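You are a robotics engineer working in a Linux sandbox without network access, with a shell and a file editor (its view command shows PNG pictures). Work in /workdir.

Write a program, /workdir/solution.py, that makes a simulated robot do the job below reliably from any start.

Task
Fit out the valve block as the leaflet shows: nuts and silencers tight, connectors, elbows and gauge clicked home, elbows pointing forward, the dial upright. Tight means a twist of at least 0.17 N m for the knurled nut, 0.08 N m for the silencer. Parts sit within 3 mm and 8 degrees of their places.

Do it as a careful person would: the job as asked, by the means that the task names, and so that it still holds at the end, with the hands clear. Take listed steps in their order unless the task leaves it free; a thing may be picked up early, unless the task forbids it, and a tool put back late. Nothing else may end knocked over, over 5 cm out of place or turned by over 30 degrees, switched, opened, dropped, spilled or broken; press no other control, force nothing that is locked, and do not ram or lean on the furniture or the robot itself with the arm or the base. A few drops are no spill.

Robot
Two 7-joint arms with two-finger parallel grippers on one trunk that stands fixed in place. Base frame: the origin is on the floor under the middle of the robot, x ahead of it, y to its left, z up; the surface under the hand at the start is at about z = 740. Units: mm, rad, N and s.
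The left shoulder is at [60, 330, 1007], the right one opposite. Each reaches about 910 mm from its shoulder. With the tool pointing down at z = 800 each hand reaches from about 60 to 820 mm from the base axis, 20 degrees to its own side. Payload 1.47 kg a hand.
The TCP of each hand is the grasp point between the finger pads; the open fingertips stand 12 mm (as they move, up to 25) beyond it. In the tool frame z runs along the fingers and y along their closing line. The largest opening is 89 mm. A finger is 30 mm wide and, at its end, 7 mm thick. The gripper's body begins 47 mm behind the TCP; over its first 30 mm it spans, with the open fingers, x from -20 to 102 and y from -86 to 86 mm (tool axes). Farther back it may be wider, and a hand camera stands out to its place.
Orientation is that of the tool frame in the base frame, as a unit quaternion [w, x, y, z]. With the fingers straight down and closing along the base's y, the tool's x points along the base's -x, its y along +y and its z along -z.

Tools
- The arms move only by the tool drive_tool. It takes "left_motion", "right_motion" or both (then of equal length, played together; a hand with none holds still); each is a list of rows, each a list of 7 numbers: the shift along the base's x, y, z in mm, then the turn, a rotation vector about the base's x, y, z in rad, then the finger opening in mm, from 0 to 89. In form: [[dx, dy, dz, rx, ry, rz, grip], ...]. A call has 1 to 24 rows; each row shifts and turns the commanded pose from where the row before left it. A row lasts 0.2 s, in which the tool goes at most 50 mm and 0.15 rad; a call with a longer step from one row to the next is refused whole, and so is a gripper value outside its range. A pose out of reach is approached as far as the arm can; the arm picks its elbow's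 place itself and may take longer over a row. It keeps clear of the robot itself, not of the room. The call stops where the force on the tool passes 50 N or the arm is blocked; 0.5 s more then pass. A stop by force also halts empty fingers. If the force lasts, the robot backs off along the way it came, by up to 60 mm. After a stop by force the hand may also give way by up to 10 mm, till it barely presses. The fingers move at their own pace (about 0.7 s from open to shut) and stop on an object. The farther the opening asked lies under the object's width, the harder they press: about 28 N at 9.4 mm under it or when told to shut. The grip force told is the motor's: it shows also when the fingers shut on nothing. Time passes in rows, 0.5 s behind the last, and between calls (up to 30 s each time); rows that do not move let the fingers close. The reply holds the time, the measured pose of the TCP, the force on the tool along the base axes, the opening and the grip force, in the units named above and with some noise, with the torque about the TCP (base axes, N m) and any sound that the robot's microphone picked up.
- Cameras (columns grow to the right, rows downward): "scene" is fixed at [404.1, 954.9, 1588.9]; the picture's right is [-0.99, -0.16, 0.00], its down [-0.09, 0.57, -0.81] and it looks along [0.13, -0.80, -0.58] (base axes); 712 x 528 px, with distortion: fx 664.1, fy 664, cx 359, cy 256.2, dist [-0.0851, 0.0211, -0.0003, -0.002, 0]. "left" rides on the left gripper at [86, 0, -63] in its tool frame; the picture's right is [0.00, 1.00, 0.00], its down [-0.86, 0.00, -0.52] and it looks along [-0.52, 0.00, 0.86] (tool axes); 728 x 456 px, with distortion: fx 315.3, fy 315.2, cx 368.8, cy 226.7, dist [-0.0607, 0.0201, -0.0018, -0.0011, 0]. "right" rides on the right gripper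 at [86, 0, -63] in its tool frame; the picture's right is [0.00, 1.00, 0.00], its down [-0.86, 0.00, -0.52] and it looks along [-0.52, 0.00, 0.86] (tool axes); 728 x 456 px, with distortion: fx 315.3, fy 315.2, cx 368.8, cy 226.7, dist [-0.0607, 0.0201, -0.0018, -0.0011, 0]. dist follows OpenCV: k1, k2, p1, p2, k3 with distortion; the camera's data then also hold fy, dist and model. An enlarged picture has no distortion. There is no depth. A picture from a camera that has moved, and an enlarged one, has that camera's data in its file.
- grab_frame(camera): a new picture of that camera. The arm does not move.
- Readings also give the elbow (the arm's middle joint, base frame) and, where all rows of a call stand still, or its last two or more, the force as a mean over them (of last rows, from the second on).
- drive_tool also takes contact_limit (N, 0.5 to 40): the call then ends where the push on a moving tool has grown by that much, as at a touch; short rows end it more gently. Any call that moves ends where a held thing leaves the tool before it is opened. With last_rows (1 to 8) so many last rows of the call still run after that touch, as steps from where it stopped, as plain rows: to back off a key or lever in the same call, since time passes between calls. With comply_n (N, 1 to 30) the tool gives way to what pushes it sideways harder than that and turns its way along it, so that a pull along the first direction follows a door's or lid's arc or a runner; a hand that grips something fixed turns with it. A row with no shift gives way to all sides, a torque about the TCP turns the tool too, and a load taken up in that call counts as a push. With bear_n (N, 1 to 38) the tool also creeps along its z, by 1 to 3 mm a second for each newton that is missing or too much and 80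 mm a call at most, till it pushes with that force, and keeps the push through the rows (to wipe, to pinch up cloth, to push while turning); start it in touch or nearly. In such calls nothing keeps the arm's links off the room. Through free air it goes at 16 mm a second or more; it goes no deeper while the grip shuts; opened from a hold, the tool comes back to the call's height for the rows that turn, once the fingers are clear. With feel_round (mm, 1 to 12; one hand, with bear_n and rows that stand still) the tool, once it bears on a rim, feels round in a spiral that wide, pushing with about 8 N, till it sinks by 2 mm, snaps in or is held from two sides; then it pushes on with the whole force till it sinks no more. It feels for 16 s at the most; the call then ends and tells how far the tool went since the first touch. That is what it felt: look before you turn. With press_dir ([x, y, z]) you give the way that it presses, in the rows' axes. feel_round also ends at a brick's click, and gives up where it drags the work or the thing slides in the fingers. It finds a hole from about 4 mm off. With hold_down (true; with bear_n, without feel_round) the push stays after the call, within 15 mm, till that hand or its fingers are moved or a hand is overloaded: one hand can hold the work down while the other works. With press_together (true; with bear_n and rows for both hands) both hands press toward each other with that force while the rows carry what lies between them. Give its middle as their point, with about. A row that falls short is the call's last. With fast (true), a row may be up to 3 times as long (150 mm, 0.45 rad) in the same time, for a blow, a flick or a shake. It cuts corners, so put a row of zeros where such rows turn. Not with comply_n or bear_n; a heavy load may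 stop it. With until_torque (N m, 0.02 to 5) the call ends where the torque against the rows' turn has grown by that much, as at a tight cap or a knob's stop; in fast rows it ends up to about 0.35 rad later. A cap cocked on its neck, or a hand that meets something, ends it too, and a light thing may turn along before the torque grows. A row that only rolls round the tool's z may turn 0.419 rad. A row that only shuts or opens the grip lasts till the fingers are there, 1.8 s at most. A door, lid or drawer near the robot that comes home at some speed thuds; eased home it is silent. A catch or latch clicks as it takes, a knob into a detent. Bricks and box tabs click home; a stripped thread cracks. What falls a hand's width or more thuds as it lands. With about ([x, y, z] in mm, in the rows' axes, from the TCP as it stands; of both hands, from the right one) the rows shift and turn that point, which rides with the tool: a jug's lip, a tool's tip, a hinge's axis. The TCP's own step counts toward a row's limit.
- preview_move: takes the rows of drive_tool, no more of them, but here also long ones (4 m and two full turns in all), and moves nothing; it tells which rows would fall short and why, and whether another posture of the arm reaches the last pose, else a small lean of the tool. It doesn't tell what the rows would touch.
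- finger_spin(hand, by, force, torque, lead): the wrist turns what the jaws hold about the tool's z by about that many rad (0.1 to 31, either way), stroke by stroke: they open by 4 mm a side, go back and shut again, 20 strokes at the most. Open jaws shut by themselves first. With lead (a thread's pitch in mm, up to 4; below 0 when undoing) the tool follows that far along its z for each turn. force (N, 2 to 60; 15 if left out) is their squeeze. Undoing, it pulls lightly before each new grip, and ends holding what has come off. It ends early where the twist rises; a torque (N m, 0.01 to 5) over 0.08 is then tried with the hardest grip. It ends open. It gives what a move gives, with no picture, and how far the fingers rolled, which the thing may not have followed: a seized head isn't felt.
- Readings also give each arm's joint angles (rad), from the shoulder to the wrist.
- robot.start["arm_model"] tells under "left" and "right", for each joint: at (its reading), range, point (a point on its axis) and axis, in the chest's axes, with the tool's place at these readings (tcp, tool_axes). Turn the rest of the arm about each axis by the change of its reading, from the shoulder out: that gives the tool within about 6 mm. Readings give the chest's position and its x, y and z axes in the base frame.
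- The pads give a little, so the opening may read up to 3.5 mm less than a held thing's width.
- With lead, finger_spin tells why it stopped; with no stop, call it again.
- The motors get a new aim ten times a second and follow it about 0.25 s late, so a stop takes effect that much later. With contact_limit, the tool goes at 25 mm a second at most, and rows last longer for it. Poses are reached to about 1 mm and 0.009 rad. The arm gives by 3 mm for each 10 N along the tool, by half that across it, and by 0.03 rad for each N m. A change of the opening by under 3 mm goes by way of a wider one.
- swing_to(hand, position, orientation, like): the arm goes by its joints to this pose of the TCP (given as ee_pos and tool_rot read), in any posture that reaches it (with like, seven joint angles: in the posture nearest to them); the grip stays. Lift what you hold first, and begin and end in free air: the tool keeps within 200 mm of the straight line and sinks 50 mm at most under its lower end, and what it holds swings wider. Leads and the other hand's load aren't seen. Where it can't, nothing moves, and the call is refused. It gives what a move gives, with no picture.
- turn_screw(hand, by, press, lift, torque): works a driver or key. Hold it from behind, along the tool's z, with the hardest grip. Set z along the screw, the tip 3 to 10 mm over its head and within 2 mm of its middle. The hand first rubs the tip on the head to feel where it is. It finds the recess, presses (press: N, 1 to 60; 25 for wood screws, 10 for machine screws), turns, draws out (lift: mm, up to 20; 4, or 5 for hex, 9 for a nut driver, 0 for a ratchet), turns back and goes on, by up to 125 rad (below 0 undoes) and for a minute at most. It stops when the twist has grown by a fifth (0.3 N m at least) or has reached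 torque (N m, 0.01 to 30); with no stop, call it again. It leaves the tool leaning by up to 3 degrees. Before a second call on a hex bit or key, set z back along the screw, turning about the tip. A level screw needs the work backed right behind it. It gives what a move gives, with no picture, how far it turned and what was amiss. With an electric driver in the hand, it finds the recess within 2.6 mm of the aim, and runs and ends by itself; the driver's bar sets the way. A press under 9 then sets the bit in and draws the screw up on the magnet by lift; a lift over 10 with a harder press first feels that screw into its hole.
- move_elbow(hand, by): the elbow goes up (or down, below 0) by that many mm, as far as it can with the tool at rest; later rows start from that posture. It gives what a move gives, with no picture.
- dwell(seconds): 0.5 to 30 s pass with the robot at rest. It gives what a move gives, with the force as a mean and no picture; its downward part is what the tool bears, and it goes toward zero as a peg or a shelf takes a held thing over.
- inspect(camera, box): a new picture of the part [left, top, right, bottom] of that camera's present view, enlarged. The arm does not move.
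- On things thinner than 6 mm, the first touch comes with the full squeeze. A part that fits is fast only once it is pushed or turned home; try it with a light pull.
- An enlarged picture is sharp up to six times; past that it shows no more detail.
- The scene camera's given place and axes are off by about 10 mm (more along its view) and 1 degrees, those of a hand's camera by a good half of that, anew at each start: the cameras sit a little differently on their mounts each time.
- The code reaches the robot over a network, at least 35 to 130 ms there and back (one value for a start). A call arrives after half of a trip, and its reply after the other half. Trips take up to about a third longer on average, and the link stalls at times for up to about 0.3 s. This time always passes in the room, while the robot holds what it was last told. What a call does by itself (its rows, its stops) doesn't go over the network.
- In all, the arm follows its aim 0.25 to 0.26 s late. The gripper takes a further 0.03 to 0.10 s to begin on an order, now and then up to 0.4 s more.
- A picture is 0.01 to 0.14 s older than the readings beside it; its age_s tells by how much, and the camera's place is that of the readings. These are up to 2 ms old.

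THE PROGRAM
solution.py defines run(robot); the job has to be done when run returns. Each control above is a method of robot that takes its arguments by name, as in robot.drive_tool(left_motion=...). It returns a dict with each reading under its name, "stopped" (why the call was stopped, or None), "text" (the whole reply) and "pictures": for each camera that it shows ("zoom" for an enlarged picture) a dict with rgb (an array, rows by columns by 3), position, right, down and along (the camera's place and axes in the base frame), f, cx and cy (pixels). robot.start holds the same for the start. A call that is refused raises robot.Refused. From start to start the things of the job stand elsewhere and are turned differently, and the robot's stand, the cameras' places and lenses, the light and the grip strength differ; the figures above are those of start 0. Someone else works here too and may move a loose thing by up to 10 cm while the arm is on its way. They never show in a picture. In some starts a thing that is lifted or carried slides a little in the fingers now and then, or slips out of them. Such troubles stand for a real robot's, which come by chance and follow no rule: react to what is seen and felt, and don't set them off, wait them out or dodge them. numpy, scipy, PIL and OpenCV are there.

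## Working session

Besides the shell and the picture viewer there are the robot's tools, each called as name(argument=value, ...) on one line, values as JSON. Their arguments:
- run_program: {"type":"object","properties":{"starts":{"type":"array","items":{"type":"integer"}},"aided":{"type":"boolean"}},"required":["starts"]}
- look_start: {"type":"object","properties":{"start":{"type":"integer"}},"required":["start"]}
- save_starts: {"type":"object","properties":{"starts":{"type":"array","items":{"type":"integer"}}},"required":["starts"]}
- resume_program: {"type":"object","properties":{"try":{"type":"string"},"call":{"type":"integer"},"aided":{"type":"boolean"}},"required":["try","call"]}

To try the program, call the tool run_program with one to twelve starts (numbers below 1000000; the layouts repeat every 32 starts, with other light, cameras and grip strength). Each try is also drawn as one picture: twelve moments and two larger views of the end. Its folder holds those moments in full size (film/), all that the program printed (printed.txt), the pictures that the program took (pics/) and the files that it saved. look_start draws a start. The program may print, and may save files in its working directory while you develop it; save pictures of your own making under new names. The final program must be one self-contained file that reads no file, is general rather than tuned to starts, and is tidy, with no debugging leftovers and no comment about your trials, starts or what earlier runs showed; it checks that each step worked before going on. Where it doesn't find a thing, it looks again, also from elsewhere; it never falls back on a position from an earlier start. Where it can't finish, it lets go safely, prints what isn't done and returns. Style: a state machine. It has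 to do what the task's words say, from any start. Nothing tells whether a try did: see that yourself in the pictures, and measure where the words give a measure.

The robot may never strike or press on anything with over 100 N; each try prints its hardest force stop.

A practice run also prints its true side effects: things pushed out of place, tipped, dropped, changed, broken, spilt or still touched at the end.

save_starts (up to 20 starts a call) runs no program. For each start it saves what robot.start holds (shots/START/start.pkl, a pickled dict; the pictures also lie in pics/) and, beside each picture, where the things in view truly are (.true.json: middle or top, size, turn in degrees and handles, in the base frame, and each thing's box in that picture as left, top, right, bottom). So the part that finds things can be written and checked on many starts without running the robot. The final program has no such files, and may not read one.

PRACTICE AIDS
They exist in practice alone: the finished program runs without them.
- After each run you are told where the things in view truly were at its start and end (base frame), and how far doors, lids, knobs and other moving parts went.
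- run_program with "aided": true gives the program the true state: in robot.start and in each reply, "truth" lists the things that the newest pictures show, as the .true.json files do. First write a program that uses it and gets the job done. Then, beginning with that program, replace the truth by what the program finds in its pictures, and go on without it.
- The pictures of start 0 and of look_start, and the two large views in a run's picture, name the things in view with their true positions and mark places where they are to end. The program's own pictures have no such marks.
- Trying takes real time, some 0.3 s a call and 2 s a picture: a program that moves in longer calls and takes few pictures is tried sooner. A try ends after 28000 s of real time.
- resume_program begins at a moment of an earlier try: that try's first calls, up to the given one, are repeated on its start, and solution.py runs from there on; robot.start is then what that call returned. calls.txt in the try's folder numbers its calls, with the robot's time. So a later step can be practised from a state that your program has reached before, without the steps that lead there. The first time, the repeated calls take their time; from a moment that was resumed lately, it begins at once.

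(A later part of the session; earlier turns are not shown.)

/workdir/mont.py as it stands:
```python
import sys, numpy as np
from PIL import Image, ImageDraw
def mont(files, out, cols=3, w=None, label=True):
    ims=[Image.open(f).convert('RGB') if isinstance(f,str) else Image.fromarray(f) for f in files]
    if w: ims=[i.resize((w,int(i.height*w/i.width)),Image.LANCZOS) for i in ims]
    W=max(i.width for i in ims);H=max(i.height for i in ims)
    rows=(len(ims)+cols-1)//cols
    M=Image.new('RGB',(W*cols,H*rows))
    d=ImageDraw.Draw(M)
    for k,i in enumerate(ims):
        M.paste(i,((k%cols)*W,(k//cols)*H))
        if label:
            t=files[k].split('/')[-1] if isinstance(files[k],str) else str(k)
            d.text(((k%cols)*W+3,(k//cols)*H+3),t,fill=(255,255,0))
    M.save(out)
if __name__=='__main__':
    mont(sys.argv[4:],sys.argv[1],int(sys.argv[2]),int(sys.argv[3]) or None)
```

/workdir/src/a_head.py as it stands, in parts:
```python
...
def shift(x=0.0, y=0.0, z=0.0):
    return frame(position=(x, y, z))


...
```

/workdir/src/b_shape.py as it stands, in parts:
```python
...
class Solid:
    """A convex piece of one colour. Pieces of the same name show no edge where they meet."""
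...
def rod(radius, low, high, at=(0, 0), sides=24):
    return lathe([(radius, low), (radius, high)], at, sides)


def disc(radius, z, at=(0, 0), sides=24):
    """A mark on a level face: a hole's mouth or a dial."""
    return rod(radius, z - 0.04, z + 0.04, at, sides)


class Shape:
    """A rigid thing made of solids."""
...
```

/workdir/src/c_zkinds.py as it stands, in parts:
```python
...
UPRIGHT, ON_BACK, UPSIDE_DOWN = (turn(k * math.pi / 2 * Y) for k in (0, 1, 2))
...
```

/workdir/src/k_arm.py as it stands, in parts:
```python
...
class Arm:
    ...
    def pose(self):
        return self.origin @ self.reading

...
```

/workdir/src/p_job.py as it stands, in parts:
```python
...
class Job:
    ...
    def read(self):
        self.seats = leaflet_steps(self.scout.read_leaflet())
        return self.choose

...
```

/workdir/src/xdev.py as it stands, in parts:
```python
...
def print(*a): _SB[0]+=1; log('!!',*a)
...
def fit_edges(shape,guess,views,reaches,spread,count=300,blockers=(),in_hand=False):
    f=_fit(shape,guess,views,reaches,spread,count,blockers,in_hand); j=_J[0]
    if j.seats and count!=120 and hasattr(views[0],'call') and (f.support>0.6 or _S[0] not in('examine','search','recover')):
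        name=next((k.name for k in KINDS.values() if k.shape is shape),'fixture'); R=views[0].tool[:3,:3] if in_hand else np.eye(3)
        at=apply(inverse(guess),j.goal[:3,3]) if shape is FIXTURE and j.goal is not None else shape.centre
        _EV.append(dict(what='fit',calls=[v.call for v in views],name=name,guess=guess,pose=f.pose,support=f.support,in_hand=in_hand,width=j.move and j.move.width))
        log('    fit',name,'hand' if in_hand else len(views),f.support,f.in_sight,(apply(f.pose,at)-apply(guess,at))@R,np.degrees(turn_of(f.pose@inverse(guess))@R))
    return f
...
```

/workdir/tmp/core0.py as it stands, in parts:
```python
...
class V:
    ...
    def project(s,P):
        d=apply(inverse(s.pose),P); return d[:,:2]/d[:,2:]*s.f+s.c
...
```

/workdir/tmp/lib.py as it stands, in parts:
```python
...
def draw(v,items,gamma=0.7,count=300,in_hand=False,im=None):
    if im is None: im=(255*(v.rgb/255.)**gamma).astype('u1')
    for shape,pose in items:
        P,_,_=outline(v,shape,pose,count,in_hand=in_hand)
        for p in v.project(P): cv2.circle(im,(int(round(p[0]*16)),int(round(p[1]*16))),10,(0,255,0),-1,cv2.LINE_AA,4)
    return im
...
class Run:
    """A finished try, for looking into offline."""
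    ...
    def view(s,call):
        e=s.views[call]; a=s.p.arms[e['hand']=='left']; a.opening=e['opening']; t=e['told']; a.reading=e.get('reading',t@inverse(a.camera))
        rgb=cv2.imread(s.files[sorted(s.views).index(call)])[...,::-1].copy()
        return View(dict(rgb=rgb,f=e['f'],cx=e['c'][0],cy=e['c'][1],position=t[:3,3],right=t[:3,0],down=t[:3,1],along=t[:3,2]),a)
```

```bash
cd /workdir; cat src/n_plan.py; cat tmp/lib.py; cat tmp/plan.py
```

```text
# ---------------------------------------------------------------------------- planning a move

TILTS = np.radians(np.arange(-165, 181, 15))
GAPS = ((6.0, 4.5, 0.0), (4.0, 3.0, 0.25), (2.5, 1.5, 0.7))     # of each pad from the part and from others, and the cost
FIRST_TURN = 2.5        # by which a thread is started, before the part is let go
STEEPEST = math.radians(62)
STAGING_SPOTS = ([(RACK_X, y, RACK_TOP) for y in (22, -22, 67, -67, 112, -117)]
                 + [(-88, y, BENCH_Z) for y in (0, 60, -60, 120, -120)])


class Grips:
    """All ways to grip a kind of part: the tool's poses in the part's frame, and the pads' distances."""

    def __init__(self, kind):
        rows = []
        for rank, hold in enumerate(kind.holds):
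            pads = pad_points(hold.width + 1.5)
            for tilt, depth, side in itertools.product(TILTS, hold.depths, (0, 5, -5, 10, -10)):
                in_pad = turn(tilt * Y) @ shift(side, 0, depth - fingertip(hold.width))
                tools = shift(*hold.middle) @ np.array(hold.turns) @ in_pad
                free = distance_to([(kind.shape, HERE)], spread_out(tools[:1 if len(tools) > 12 else None], pads)).min(1) > 0
                cost = 0.003 * side ** 2 + 0.07 * (hold.depths[0] - depth) + 0.1 * rank * (1 + rank)
                rows += [(tool, hold.width, cost) for tool in tools[np.resize(free, len(tools))]]
        self.tools, self.widths, self.costs = map(np.array, zip(*rows))
        self.axial = (self.tools[:, 2, 2] < -0.999) & (self.widths >= min(14, kind.holds[0].width))


grips_of = functools.lru_cache(None)(Grips)


@dataclass
class Move:
    """A plan to take a part and set it down."""
    part: Part
    arm: Arm
    grip: int               # its place in the kind's Grips
    tool: np.ndarray        # the tool's pose in the part's frame
    width: float            # between the pads
    gaps: tuple             # of each pad from the part, before taking it and after letting it go
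    goal: np.ndarray        # the part's pose in the end
    purpose: str            # "fit", "hole", "ground", "push" or "drag"
    entry: float            # how far over its goal the part may first touch


def lean_of(tools):
    return np.arccos(np.clip(-tools[..., 2, 2], -1, 1))


def lean_costs(tools, askew_limit=0.42):
    """What it costs that tools are not upright; infinite where they cannot come straight down round a part."""
    lean, askew = lean_of(tools), np.abs(tools[..., 2, 1])
    return np.where((lean < STEEPEST) & (askew < askew_limit), lean + lean ** 4 + 4 * askew ** 2 + askew, np.inf)


def posture_costs(joints):
    """What it costs that the wrist is nearly straight or at its last turn, or that the arm is nearly stretched."""
    return 1.0 * (joints[:, 5] < 0.3) + 0.3 * (np.abs(joints[:, 6]) > 2.7) + 0.5 * np.maximum(1.1 - joints[:, 3], 0)


def finger_gaps(tools, widths, relief, own=None):
    """For poses of the tool: the row of GAPS with which the hand has room to open, or -1. own: the part's relief."""
    rows = np.full(len(tools), -1)
    for width in np.unique(widths):
        left = np.flatnonzero(widths == width)
        left = left[relief.clears(spread_out(tools[left], pad_points(width)), 1.5, 1.0)]
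        for row, (gap, margin, _) in enumerate(GAPS):
            pads = spread_out(tools[left], pad_points(width + 2 * gap))
            free = relief.clears(pads, margin, 1.0)
            if own:
                free &= own.clears(pads, 1.0, 0.5)
            free[free] = relief.clears(spread_out(tools[left[free]], body_points(width + 2 * gap)), 7.5, 5)
            rows[left[free]], left = row, left[~free]
    return rows


def spun(pose, yaws):
    """A pose, turned by each of some angles about the upright line through its origin."""
    return [nudge(pose, np.r_[0, 0, 0, yaw * Z], pose[:3, 3]) for yaw in yaws]


class Planner:
    """Chooses the arm, the grip and the place for the next move of a part."""

    def __init__(self, world, pilot):
        self.world, self.pilot = world, pilot

    def reaches(self, arm, tools, hover):
        """At which poses the arm can work, and stand some way above."""
        joints, found = self.pilot.postures(arm, tools)
        if found.any():
            upper, fine = self.pilot.postures(arm, raised(tools[found], hover))
            found[found] = fine & (np.abs(upper - joints[found]).max(1) < 0.6)
        return joints, found

    def picks(self, part, allowed, relief):
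        """The ways to take a part with some of its grips, as rows of arm, grip, row of GAPS, cost and joints."""
        grips = grips_of(part.kind)
        costs = grips.costs + lean_costs(part.pose @ grips.tools)
        chosen = np.flatnonzero(allowed & np.isfinite(costs))
        own = Relief([part.item], part.heart, 70, 1.0, -999)
        gaps = finger_gaps(part.pose @ grips.tools[chosen], grips.widths[chosen], relief, own)
        chosen, gaps = chosen[gaps >= 0], gaps[gaps >= 0]
        costs = costs[chosen] + np.array(GAPS)[gaps, 2]
        leans = np.round(lean_of(part.pose @ grips.tools[chosen]) / math.radians(15))
        rows = []
        for (index, arm), lean in itertools.product(enumerate(self.pilot.arms), np.unique(leans)):
            order, enough = np.argsort(costs), len(rows) + 130
            for batch in np.array_split(order[leans[order] == lean], (leans == lean).sum() // 200 + 1):
                joints, found = self.reaches(arm, part.pose @ grips.tools[chosen[batch]], 42)
                effort = 0.02 * norm(joints - arm.joints) + posture_costs(joints)
                rows += np.column_stack([np.full(len(batch), index), chosen[batch], gaps[batch],
                                         costs[batch] + effort, joints])[found].tolist()
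                if len(rows) > enough:
                    break
        return np.reshape(rows, (-1, 11))

    def moves(self, part, picks, goals, goal_costs, entry, purpose, relief, askew_limit=0.1, roll=0.0):
        """Pairings of a pick with a goal that the hand has room and reach for: the cheapest, then ever others.

        roll: how far the wrist is to turn on at the goal.
        """
        grips, goals = grips_of(part.kind), np.reshape(goals, (-1, 4, 4))
        arms, chosen, gaps = picks[:, :3].astype(int).T
        tools = np.float32(goals) @ np.float32(grips.tools[chosen, None])
        costs = picks[:, 3:4] + goal_costs + lean_costs(tools, askew_limit)
        order = np.argsort(costs, None)[:min(np.isfinite(costs).sum(), 6000)]
        used = np.zeros(len(goals), bool)
        for batch in np.array_split(order, len(order) // 300 + 1):
            pick, goal = np.unravel_index(batch[~used[batch % max(len(goals), 1)]], costs.shape)
            rows = finger_gaps(tools[pick, goal], grips.widths[chosen[pick]], relief)
            totals = np.where(rows < 0, np.inf, costs[pick, goal] + 0.5 * np.array(GAPS)[rows, 2])
            for index, arm in enumerate(self.pilot.arms):
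                mine = np.flatnonzero((arms[pick] == index) & (rows >= 0))
                joints, found = self.reaches(arm, np.float64(tools[pick[mine], goal[mine]]), entry + 18)
                found &= joints[:, 6] * arm.chain.roll_sense + roll < arm.chain.limits[6, 1] - 0.1 * roll
                totals[mine] += np.where(found, 0.06 * norm(joints - picks[pick[mine], 4:]) + posture_costs(joints), np.inf)
            for best in np.argsort(totals)[:np.isfinite(totals).sum()]:
                if not used[goal[best]]:
                    grip, pose = chosen[pick[best]], goals[goal[best]]
                    yield Move(part, self.pilot.arms[arms[pick[best]]], grip, grips.tools[grip], grips.widths[grip],
                               (GAPS[gaps[pick[best]]][0], GAPS[rows[best]][0]), pose, purpose, entry)
                    used |= (norm((goals - pose)[:, :3, 3]) < 35) & (goals[:, :3, 2] @ pose[:3, 2] > 0.7)

    def to_seat(self, part, seat, relief):
        """A move straight to the seat, with the fingers along the part's axis. A slight lean lengthens the reach."""
        kind = part.kind
        picks = self.picks(part, grips_of(kind).axial, relief)
        on_rack = part.pose[2, 2] > 0.99 and part.pose[2, 3] > RACK_TOP - 2
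        for lean in (0, 0.025, 0.05) if on_rack else (0,):
            goals = [nudge(goal, np.r_[0, 0, 0, 0, -lean, 0], goal[:3, 3] + seat.entry / 2 * Z)
                     for goal in spun(seat.place, np.arange(0, 6.28, kind.period or math.pi / 12))]
            for move in self.moves(part, picks, goals, 0.0, seat.entry, "fit", relief,
                                   roll=FIRST_TURN * (seat.joint == "screw")):
                return move
        return None

    @staticmethod
    def free_spots(part, spots, relief):
        """Those of some spots that have room for a part, the roomiest first, with their costs."""
        free = []
        for rank, spot in enumerate(spots):
            rings = [rod(radius, 0, 0)[:24] + spot for radius in part.kind.shape.radius * np.array([0, 0.5, 1, 1.6, 2.2])]
            blocked = relief.at(np.array(rings), 7.5).max(1) > spot[2] + 1.5
            if not blocked[:3].any() and norm((part.heart - spot)[:2]) > 15:
                free.append((0.02 * rank + 0.3 * (spot[2] < RACK_TOP) + 0.2 * blocked.sum(), spot))
        return sorted(free)[:4]

    def into_holes(self, part, picks, relief):
        """Moves that stand a part with its stem in a hole of the rack. It may be let go a little short."""
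        holes = [(RACK_X, y, RACK_TOP) for radius in part.kind.holes for y, bore in RACK_HOLES if bore == radius]
        rows = [(goal, cost + 0.06 * short) for cost, spot in self.free_spots(part, holes, relief) for short in (0, 2, 4)
                for goal in spun(raised(shift(*spot), part.kind.proud + short), np.arange(12) * math.pi / 6)]
        return self.moves(part, picks, [row[0] for row in rows], np.array([row[1] for row in rows]),
                          part.kind.stem - part.kind.proud, "hole", relief)

    def onto_spots(self, part, picks, relief, rests, askew_limit=0.1):
        """Moves to a free spot, where the part is to stand or lie in one of some ways."""
        kind = part.kind
        rests = [shift(*(depth_below(kind, rest[None, :3, :3]) * Z - apply(rest, kind.heart))) @ rest for rest in rests]
        rows = [(pose @ rest, cost) for cost, spot in self.free_spots(part, STAGING_SPOTS, relief)
                for pose in spun(shift(*spot), np.arange(12) * math.pi / 6) for rest in rests]
        return self.moves(part, picks, [row[0] for row in rows], np.array([row[1] for row in rows]), 3.0, "ground",
                          relief, askew_limit)

    def aside(self, part, picks, relief):
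        """Moves to a free spot that do not tilt the part."""
        return self.onto_spots(part, picks, relief, [frame(part.pose[:3, :3])], 0.45)

    def towards_seat(self, part, seat, relief, stops):
        """The first move of a way to the seat with so many stops at most: aside, lying down, then upright."""
        move = self.to_seat(part, seat, relief)
        if move or not stops:
            return move
        picks = self.picks(part, True, relief)
        upright = self.into_holes(part, picks, relief) if part.kind.holes else self.onto_spots(part, picks, relief, [UPRIGHT])
        lying = self.onto_spots(part, picks, relief, part.kind.sides)
        for left, moves in enumerate((upright, lying, self.aside(part, picks, relief))[:stops]):
            for move in itertools.islice(moves, 4):
                settled = raised(move.goal, (RACK_TOP + part.kind.proud - move.goal[2, 3]) * (move.purpose == "hole"))
                if self.towards_seat(Part(part.kind, settled), seat, relief, left):
                    return move
        return None

    def make_room(self, part):
        """A move that takes away a loose neighbour which keeps the fingers from a part."""
        near = [other for other in self.world.loose() if other is not part
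                and norm(other.heart - part.heart) < 15 + part.kind.shape.radius + other.kind.shape.radius]
        if near and len(self.picks(part, True, self.world.relief(without=[part, *near]))):
            for other in sorted(near, key=lambda other: norm(other.heart - part.heart)):
                relief = self.world.relief(without=[other])
                for move in self.aside(other, self.picks(other, True, relief), relief):
                    return move
        return None

    def sliding_ways(self, part, relief):
        """Straight ways on which a part can slide, as rows of shifts: those that end where it can be taken, and others."""
        points, ways = apply(part.pose, part.kind.points), []
        for angle, length in itertools.product(np.arange(24) * math.pi / 12, (20, 35, 55, 80)):
            track = np.linspace(0, length, length // 3)[:, None, None] * (math.cos(angle), math.sin(angle), 0)
            rubs = (relief.at(points + track) > points[:, 2] + 1.5).mean(1)
            crowd = np.mean([relief.at(points + track[-1], margin) > points[:, 2].min() + 3 for margin in (7.5, 15, 22)])
            end = part.heart + track[-1]
            far = max(min(norm(end - arm.chain.shoulder)[0] for arm in self.pilot.arms) - 720, 0)
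            if rubs.max() < rubs[0] + 0.015 and end[0, 0] > -230 and relief.at(end)[0] > points[:, 2].min() - 12:
                room = min(distance_to(self.world.tall(), end)[0], 70)
                ways.append((crowd + 0.002 * length + 0.008 * far - 0.015 * room, track))
        tracks = [track for _, track in sorted(ways, key=lambda way: way[0])[:24]]
        freed = [len(self.picks(Part(part.kind, shift(*track[-1, 0]) @ part.pose), True, relief)) > 5 for track in tracks]
        return [[track for track, free in zip(tracks, freed) if free == wanted] for wanted in (True, False)]

    @staticmethod
    def behind(part, way):
        """Poses of the tool with the shut fingertips low behind a part that is to go some way."""
        own, foot = Relief([part.item], part.heart, 90, 1.0, -999), apply(part.pose, part.kind.tips)[:, 2].min() + 2.5
        tools = np.array([shift(*part.heart) @ turn(heading(way) * Z) @ spin @ turn(lean * Y) @ shift(z=-fingertip(0))
                          for lean in (0, 0.25, -0.25, 0.5, -0.5) for spin in ALL_ROUND[::6]])
        tools[:, 2, 3] -= spread_out(tools, pad_points(0))[..., 2].min(1)
        tools = np.vstack([raised(tools, height) for height in np.linspace(foot, min(part.heart[2], foot + 9), 3)])
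        for _ in range(60):
            tools[~own.clears(spread_out(tools, pad_points(0)), 3.0, 0), :3, 3] -= unit(way)
        return tools

    @staticmethod
    def on_top(part, _):
        """Poses of the tool with the shut fingertips on a part."""
        points = apply(part.pose, part.kind.points)
        top = points[(points[:, 2] - 0.5 * norm((points - part.heart)[:, :2])).argmax(), 2]
        stances = [(0, 0), (0, 10), (0, -10)] + [(lean, 12 * np.sign(lean)) for lean in (0.12, -0.12, 0.25, -0.25, 0.5, -0.5)]
        tools = np.array([shift(*part.heart) @ spin @ turn(lean * Y) @ shift(ahead, side, -fingertip(0))
                          for lean, ahead in stances for side in (0, 4, -4) for spin in ALL_ROUND])
        tools[:, 2, 3] += top - spread_out(tools, pad_points(0))[..., 2].min(1)
        return tools

    def slides(self, part, relief):
        """Moves that push a part with the shut fingertips, or drag it under them."""
        for tracks in self.sliding_ways(part, relief):
            for (purpose, stances), track in itertools.product((("push", self.behind), ("drag", self.on_top)), tracks):
                tools = stances(part, track[-1, 0])
                for step in track:
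                    tools = tools[relief.clears(spread_out(tools, pad_points(0)) + step, 3.0, 1.5)
                                  & relief.clears(spread_out(tools, body_points(0)) + step, 7.5, 8)]
                for arm in self.pilot.arms if len(tools) else ():
                    (starts, fine), (ends, also) = (self.reaches(arm, shift(*step[0]) @ tools, 42) for step in track[[0, -1]])
                    fine &= also & (np.abs(ends - starts).max(1) < 0.6)
                    if fine.any():
                        yield Move(part, arm, 0, inverse(part.pose) @ tools[fine][0], 0, (0, 0),
                                   shift(*track[-1, 0]) @ part.pose, purpose, 0)
                        break

    def slide(self, part, relief, failures):
        """The best move that slides a part, and after each failure another."""
        moves = list(itertools.islice(self.slides(part, relief), 2 * failures + 1))
        return moves[2 * failures % len(moves)] if moves else None

    def put_down(self, move):
        """Another goal for the part that was taken with a move: any free spot."""
        part, relief = move.part, self.world.relief()
        picks = np.array([[self.pilot.arms.index(move.arm), move.grip, 0, 0, *move.arm.joints]])
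        rests = part.kind.sides if part.kind.holes else [UPRIGHT]
        return next(itertools.chain(self.onto_spots(part, picks, relief, rests), self.aside(part, picks, relief)), None)

    def soon_hemmed_in(self, parts, seats):
        """One of some parts, behind the block, that the fingers will hardly get at once the seats are filled."""
        fitted = [(seat.kind.shape, seat.pose) for seat in seats]
        return next((part for part in parts if part.heart[0] > 0 and distance_to(fitted, part.heart[None])[0] < 70
                     and len(self.picks(part, True, self.world.relief(without=[part]).plus(fitted))) < 6), None)

    def plan(self, part, seat, failures):
        """The next move that brings a part nearer to a seat, or else into the open. None if there is none.

        After failures to take the part, it is given more room.
        """
        relief = self.world.relief(without=[part])
        if part.kind is not seat.kind:
            return next(self.aside(part, self.picks(part, True, relief), relief), None) or self.slide(part, relief, failures)
        if seat.has_entered(part.pose):
            return self.to_seat(part, seat, relief)
        move = None if failures % 3 == 2 else self.towards_seat(part, seat, relief, 3)
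        return move or self.make_room(part) or self.slide(part, relief, failures)
import os; os.environ['OMP_NUM_THREADS']='1'
import glob,pickle,sys,time,json
for _f in sorted(glob.glob('/workdir/src/[a-w]_*.py')): exec(compile(open(_f).read(),_f,'exec'))
sys.path.insert(0,'/workdir')
from mont import mont
np.set_printoptions(suppress=True,precision=2,linewidth=170)
if 'colour_drop' not in globals():
    def colour_drop(view,profile,colours): return 1.0
def undist(c):
    if 'dist' not in c: return c
    K=np.array([[c['f'],0,c['cx']],[0,c['fy'],c['cy']],[0,0,1]]); K2=K.copy(); K2[1,1]=c['f']
    return {**c,'rgb':cv2.undistort(c['rgb'],K,np.array(c['dist']),None,K2)}
def draw(v,items,gamma=0.7,count=300,in_hand=False,im=None):
    if im is None: im=(255*(v.rgb/255.)**gamma).astype('u1')
    for shape,pose in items:
        P,_,_=outline(v,shape,pose,count,in_hand=in_hand)
        for p in v.project(P): cv2.circle(im,(int(round(p[0]*16)),int(round(p[1]*16))),10,(0,255,0),-1,cv2.LINE_AA,4)
    return im
class NoRobot:
    def __init__(s,n): s.start=pickle.load(open(f'/workdir/shots/{n}/start.pkl','rb'))
def load(n):
    F,M,rec=pickle.load(open(f'/workdir/data/{n}.pkl','rb')); rob=NoRobot(n)
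    arms={h:Arm(rob,h) for h in M}
    for h,a in arms.items(): a.set_stand(inverse(F),M[h]); a.opening=89
    vs=[View({**r['pic'],'rgb':cv2.imdecode(r['pic']['rgb'],1)},arms[r['hand']]) for r in rec]
    for v in vs: v.reading=v.told@inverse(v.arm.camera); v.settle()
    for a in arms.values(): a.tint=camera_tint([v for v in vs if v.arm is a])
    for v in vs: v.settle()
    return F,vs,[r['tag'] for r in rec]
def save_world(w,f): pickle.dump((w.leaflet,w.trays,[(p.kind.name,p.pose,p.level) for p in w.parts]),open(f,'wb'))
def load_world(n):
    w=World(); w.leaflet,w.trays,ps=pickle.load(open(f'/workdir/tmp/found{n}.pkl','rb')); w.parts=[Part(KINDS[a],p,l) for a,p,l in ps]
    w.ground=Relief([(FIXTURE,HERE)]+[(TRAYS[c],p) for c,p in w.trays.items()],(0,60),500,2.0); w.bare=Relief(w.furnishings()[1:],(0,50),600,1.5); return w
def truth(n):
    T={}
    for c in ('scene','left','right'):
        for t in json.load(open(f'/workdir/shots/{n}/pics/000_{c}.true.json'))['things']: T[(t['name'],tuple(t['centre']))]=t
    return list(T.values())
def mosaic(vs,z=-30,xs=np.arange(-300,380,1.),ys=np.arange(-450,560,1.)):
    G=level_grid(xs[::-1],ys[::-1],z); best=np.full(G.shape[:2],-1.); out=np.zeros(G.shape,'u1')
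    for v in vs:
        w=unit(v.eye-G)[...,2]*(v.sample(v.clear,G)>0)-0.01; m=w>best; best[m]=w[m]; out[m]=v.sample(v.rgb,G)[m]
    return out
class Run:
    """A finished try, for looking into offline."""
    def __init__(s,d):
        s.d=d if os.path.isdir(d) else '/workdir/runs/'+d; s.n=int(d.split('start')[1]); s.__dict__.update(pickle.load(open(s.d+'/ev.pkl','rb')))
        s.views={e['call']:e for e in s.ev if e['what']=='view'}; s.fits=[e for e in s.ev if e['what']=='fit']
        s.files=sorted(glob.glob(s.d+'/pics/*_zoom.png'),key=lambda f:int(os.path.basename(f).split('_')[0]))
        s.w=World(); s.w.leaflet,s.w.trays=s.leaflet,s.trays
        rob=NoRobot(0)
        if hasattr(s,'start'): rob.start={**s.start,'pictures':rob.start['pictures']}
        s.p=Pilot(rob,s.w)
        for a,m,t,d in zip(s.p.arms,s.mounts,s.tints,getattr(s,'drifts',[(0,0,0)]*2)): a.set_stand(s.base,m,d); a.tint=t
        s.w.ground=Relief([(FIXTURE,HERE)]+[(TRAYS[c],p) for c,p in s.trays.items()],(0,60),500,2.0); s.w.bare=Relief(s.w.furnishings()[1:],(0,50),600,1.5)
        s.pl=Planner(s.w,s.p); s.seats=leaflet_steps(['blue','red','blue','red'])
    def at(s,call):
        e=s.views[min(c for c in s.views if c>=call)]; s.w.parts=[Part(KINDS[a],p,l,seat=f or None) for a,p,l,f in e['parts']]; s.w.overview_key=None
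        for q in s.seats: q.part=next((p for p in s.w.parts if p.seat and p.kind is q.kind and norm((p.pose-q.pose)[:3,3])<5),None)
        return next((q for q in s.seats if str(q)==e['seat']),None)
    def near(s,pt): return min(s.w.parts,key=lambda p:norm((p.heart-np.r_[pt[:2],0])[:2]))
    def view(s,call):
        e=s.views[call]; a=s.p.arms[e['hand']=='left']; a.opening=e['opening']; t=e['told']; a.reading=e.get('reading',t@inverse(a.camera))
        rgb=cv2.imread(s.files[sorted(s.views).index(call)])[...,::-1].copy()
        return View(dict(rgb=rgb,f=e['f'],cx=e['c'][0],cy=e['c'][1],position=t[:3,3],right=t[:3,0],down=t[:3,1],along=t[:3,2]),a)
exec(open('tmp/lib.py').read())
def setup(n):
    F,M,rec=pickle.load(open(f'/workdir/data/{n}.pkl','rb')); w=load_world(n); p=Pilot(NoRobot(n),w)
    for a in p.arms: a.set_stand(inverse(F),M[a.hand])
    return w,p,Planner(w,p)
if __name__=='__main__':
  for n in map(int,sys.argv[1:]):
    w,p,pl=setup(n); t=time.time(); line=''; cnt=0
    for seat in leaflet_steps(['blue','red','blue','red']):
        part=max(w.loose(seat.kind),key=lambda q:q.heart[1]); line+=' '+seat.kind.name[0]+':'
        for k in range(6):
            m=pl.plan(part,seat,0); cnt+=1
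            if not m: line+='NONE%s'%part.heart.round(); break
            T=m.part.pose@m.tool; U=m.goal@m.tool
            l1,l2=np.degrees(np.arccos(-np.clip([T[2,2],U[2,2]],-1,1)))
            line+=m.arm.hand[0].upper()+m.purpose[0]+('(w%g)'%m.width if 'elb' in part.kind.name and m.width not in(14,26.6) else '')+('%d/%d'%(l1+.5,l2+.5) if max(l1,l2)>1 else '')+('' if m.gaps[0]==6 else '[%g]'%m.gaps[0])
            a=m.arm; a.opening=m.width+12; o=p.other(a); o.joints=p.parked[o][0]
            if not p.above(a,T,np.arange(20,200,12)): line+='!A'
            else:
                up=p.above(a,T,np.arange(20,200,12)); a.reading=inverse(a.origin)@p.parking_pose(a); a.joints=p.parked[a][0]
                if not p.route(a,*up,None): line+='!R'
            if m.purpose!='drag':
                a.opening=m.width; load=apply(inverse(m.tool),m.part.kind.points); w.parts.remove(m.part); a.aim=raised(T,w.headroom(T,m.width,load))
                if not p.low_way(a,raised(U,m.entry+15),load): line+='!C'
                w.parts.append(m.part)
                up=p.above(a,U,np.arange(20,200,12))
                if not up: line+='!B'
                else:
                    a.reading=inverse(a.origin)@up[0]; a.joints=up[1]
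                    if not p.route(a,p.parking_pose(a),p.parked[a][0],None): line+='!P'
            line+='' if m.part is part else '<other>'
            line+=str((m.goal-part.pose)[:2,3].round()) if m.purpose=='drag' else ''
            m.part.pose=raised(m.goal,(RACK_TOP+part.kind.proud-m.goal[2,3])*(m.purpose=="hole"))
            if m.purpose=='drag':
                up=m.part.pose[2,:3]; ax=np.eye(3)[np.abs(up).argmax()]*np.sign(up[np.abs(up).argmax()]); h=m.part.heart; R=align(m.part.pose[:3,:3]@ax,Z)@frame(m.part.pose[:3,:3]); m.part.pose=shift(h[0],h[1],BENCH_Z+depth_below(part.kind,R[None,:3,:3])[0])@R@shift(*-part.kind.heart)
            if m.purpose=='fit': break
        part.pose=seat.pose; part.seat=seat; seat.part=part
    print(n,cnt,'%.0fs'%(time.time()-t),line)
```

```bash
cd /workdir; cat > tmp/n1.py <<'E'
exec(open('/workdir/tmp/lib.py').read())
r=Run('026_start42')
def nut(R,rb,hb,H,bore):
    return Shape([Solid(rod(R,hb,H-0.1),"brass","knurl"),Solid(rod(R,H-0.1,H),"brass"),Solid(rod(rb,0,hb+0.1,sides=24),"brass","boss"),*(Solid(disc(bore,z,sides=16),"brass","bore") for z in (0,H))])
ims=[]
for calls,at in (((586,590),(84.5,-62.5)),((571,573),(86.6,-75.4)),((529,),(134.8,-109.7)),((545,),(97.5,-72.5))):
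    vs=[r.view(c) for c in calls]; best=[]
    for rb in (8.5,9,9.5):
      for hb in (2.5,3,4,5):
        for H in (13,14):
          S=nut(12.25,rb,hb,H,4.35); pose=shift(*at,-30+H)@UPSIDE_DOWN
          f=fit_edges(S,pose,vs,(3,2,1.3,0.8,0.5),(2,2,0.6,0.002,0.002,0.002),400,[])
          best.append((round(f.support,2),rb,hb,H,f.pose[:3,3].round(1),S,f.pose))
    best.sort(key=lambda b:-b[0]); print(calls); [print('  ',b[:5]) for b in best[:6]]
    for v in vs:
        im=draw(v,[best[0][5:]],count=150); c=v.project(best[0][6][None,:3,3])[0].astype(int); ims.append(cv2.resize(im[max(c[1]-110,0):c[1]+110,c[0]-110:c[0]+110],(520,520),interpolation=cv2.INTER_CUBIC))
mont(ims,'/workdir/tmp/m.png',3,520,label=False)
E
python3 tmp/n1.py
```

```text
(586, 590)
   (np.float32(0.82), 9, 2.5, 13, array([ 82.5, -63.5, -18.5]))
   (np.float32(0.81), 9, 3, 13, array([ 82.5, -63.5, -18.2]))
   (np.float32(0.81), 9, 3, 14, array([ 82.4, -63.6, -18.1]))
   (np.float32(0.8), 9.5, 3, 14, array([ 82.5, -63.5, -17.9]))
   (np.float32(0.79), 9.5, 2.5, 13, array([ 82.6, -63.5, -18.4]))
   (np.float32(0.79), 9.5, 3, 13, array([ 82.6, -63.5, -18. ]))
(571, 573)
   (np.float32(0.82), 9.5, 3, 13, array([ 86.3, -75.3, -17.9]))
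   (np.float32(0.8), 8.5, 2.5, 13, array([ 86.3, -75.3, -18.2]))
   (np.float32(0.8), 8.5, 3, 13, array([ 86.3, -75.3, -17.9]))
   (np.float32(0.8), 8.5, 3, 14, array([ 86.3, -75.4, -17.6]))
   (np.float32(0.79), 8.5, 2.5, 14, array([ 86.3, -75.4, -17.8]))
   (np.float32(0.79), 9, 3, 13, array([ 86.3, -75.3, -18. ]))
(529,)
   (np.float32(0.86), 9, 3, 13, array([ 134.9, -109.6,  -17.3]))
   (np.float32(0.84), 8.5, 2.5, 14, array([ 134.7, -109.8,  -16.4]))
   (np.float32(0.84), 8.5, 3, 14, array([ 134.7, -109.8,  -16.4]))
   (np.float32(0.83), 8.5, 2.5, 13, array([ 134.8, -109.6,  -17.2]))
   (np.float32(0.83), 8.5, 3, 13, array([ 134.8, -109.6,  -17. ]))
   (np.float32(0.8), 9, 4, 14, array([ 134.9, -109.6,  -16.2]))
(545,)
   (np.float32(0.84), 8.5, 3, 14, array([ 97.5, -72.5, -16.4]))
   (np.float32(0.82), 8.5, 2.5, 13, array([ 97.3, -72.3, -17.3]))
   (np.float32(0.82), 8.5, 2.5, 14, array([ 97.6, -72.5, -16.5]))
   (np.float32(0.81), 8.5, 3, 13, array([ 97.2, -72.2, -17.2]))
   (np.float32(0.71), 8.5, 5, 13, array([ 96.4, -71.5, -16.9]))
   (np.float32(0.71), 8.5, 5, 14, array([ 96.8, -71.8, -16.1]))
```

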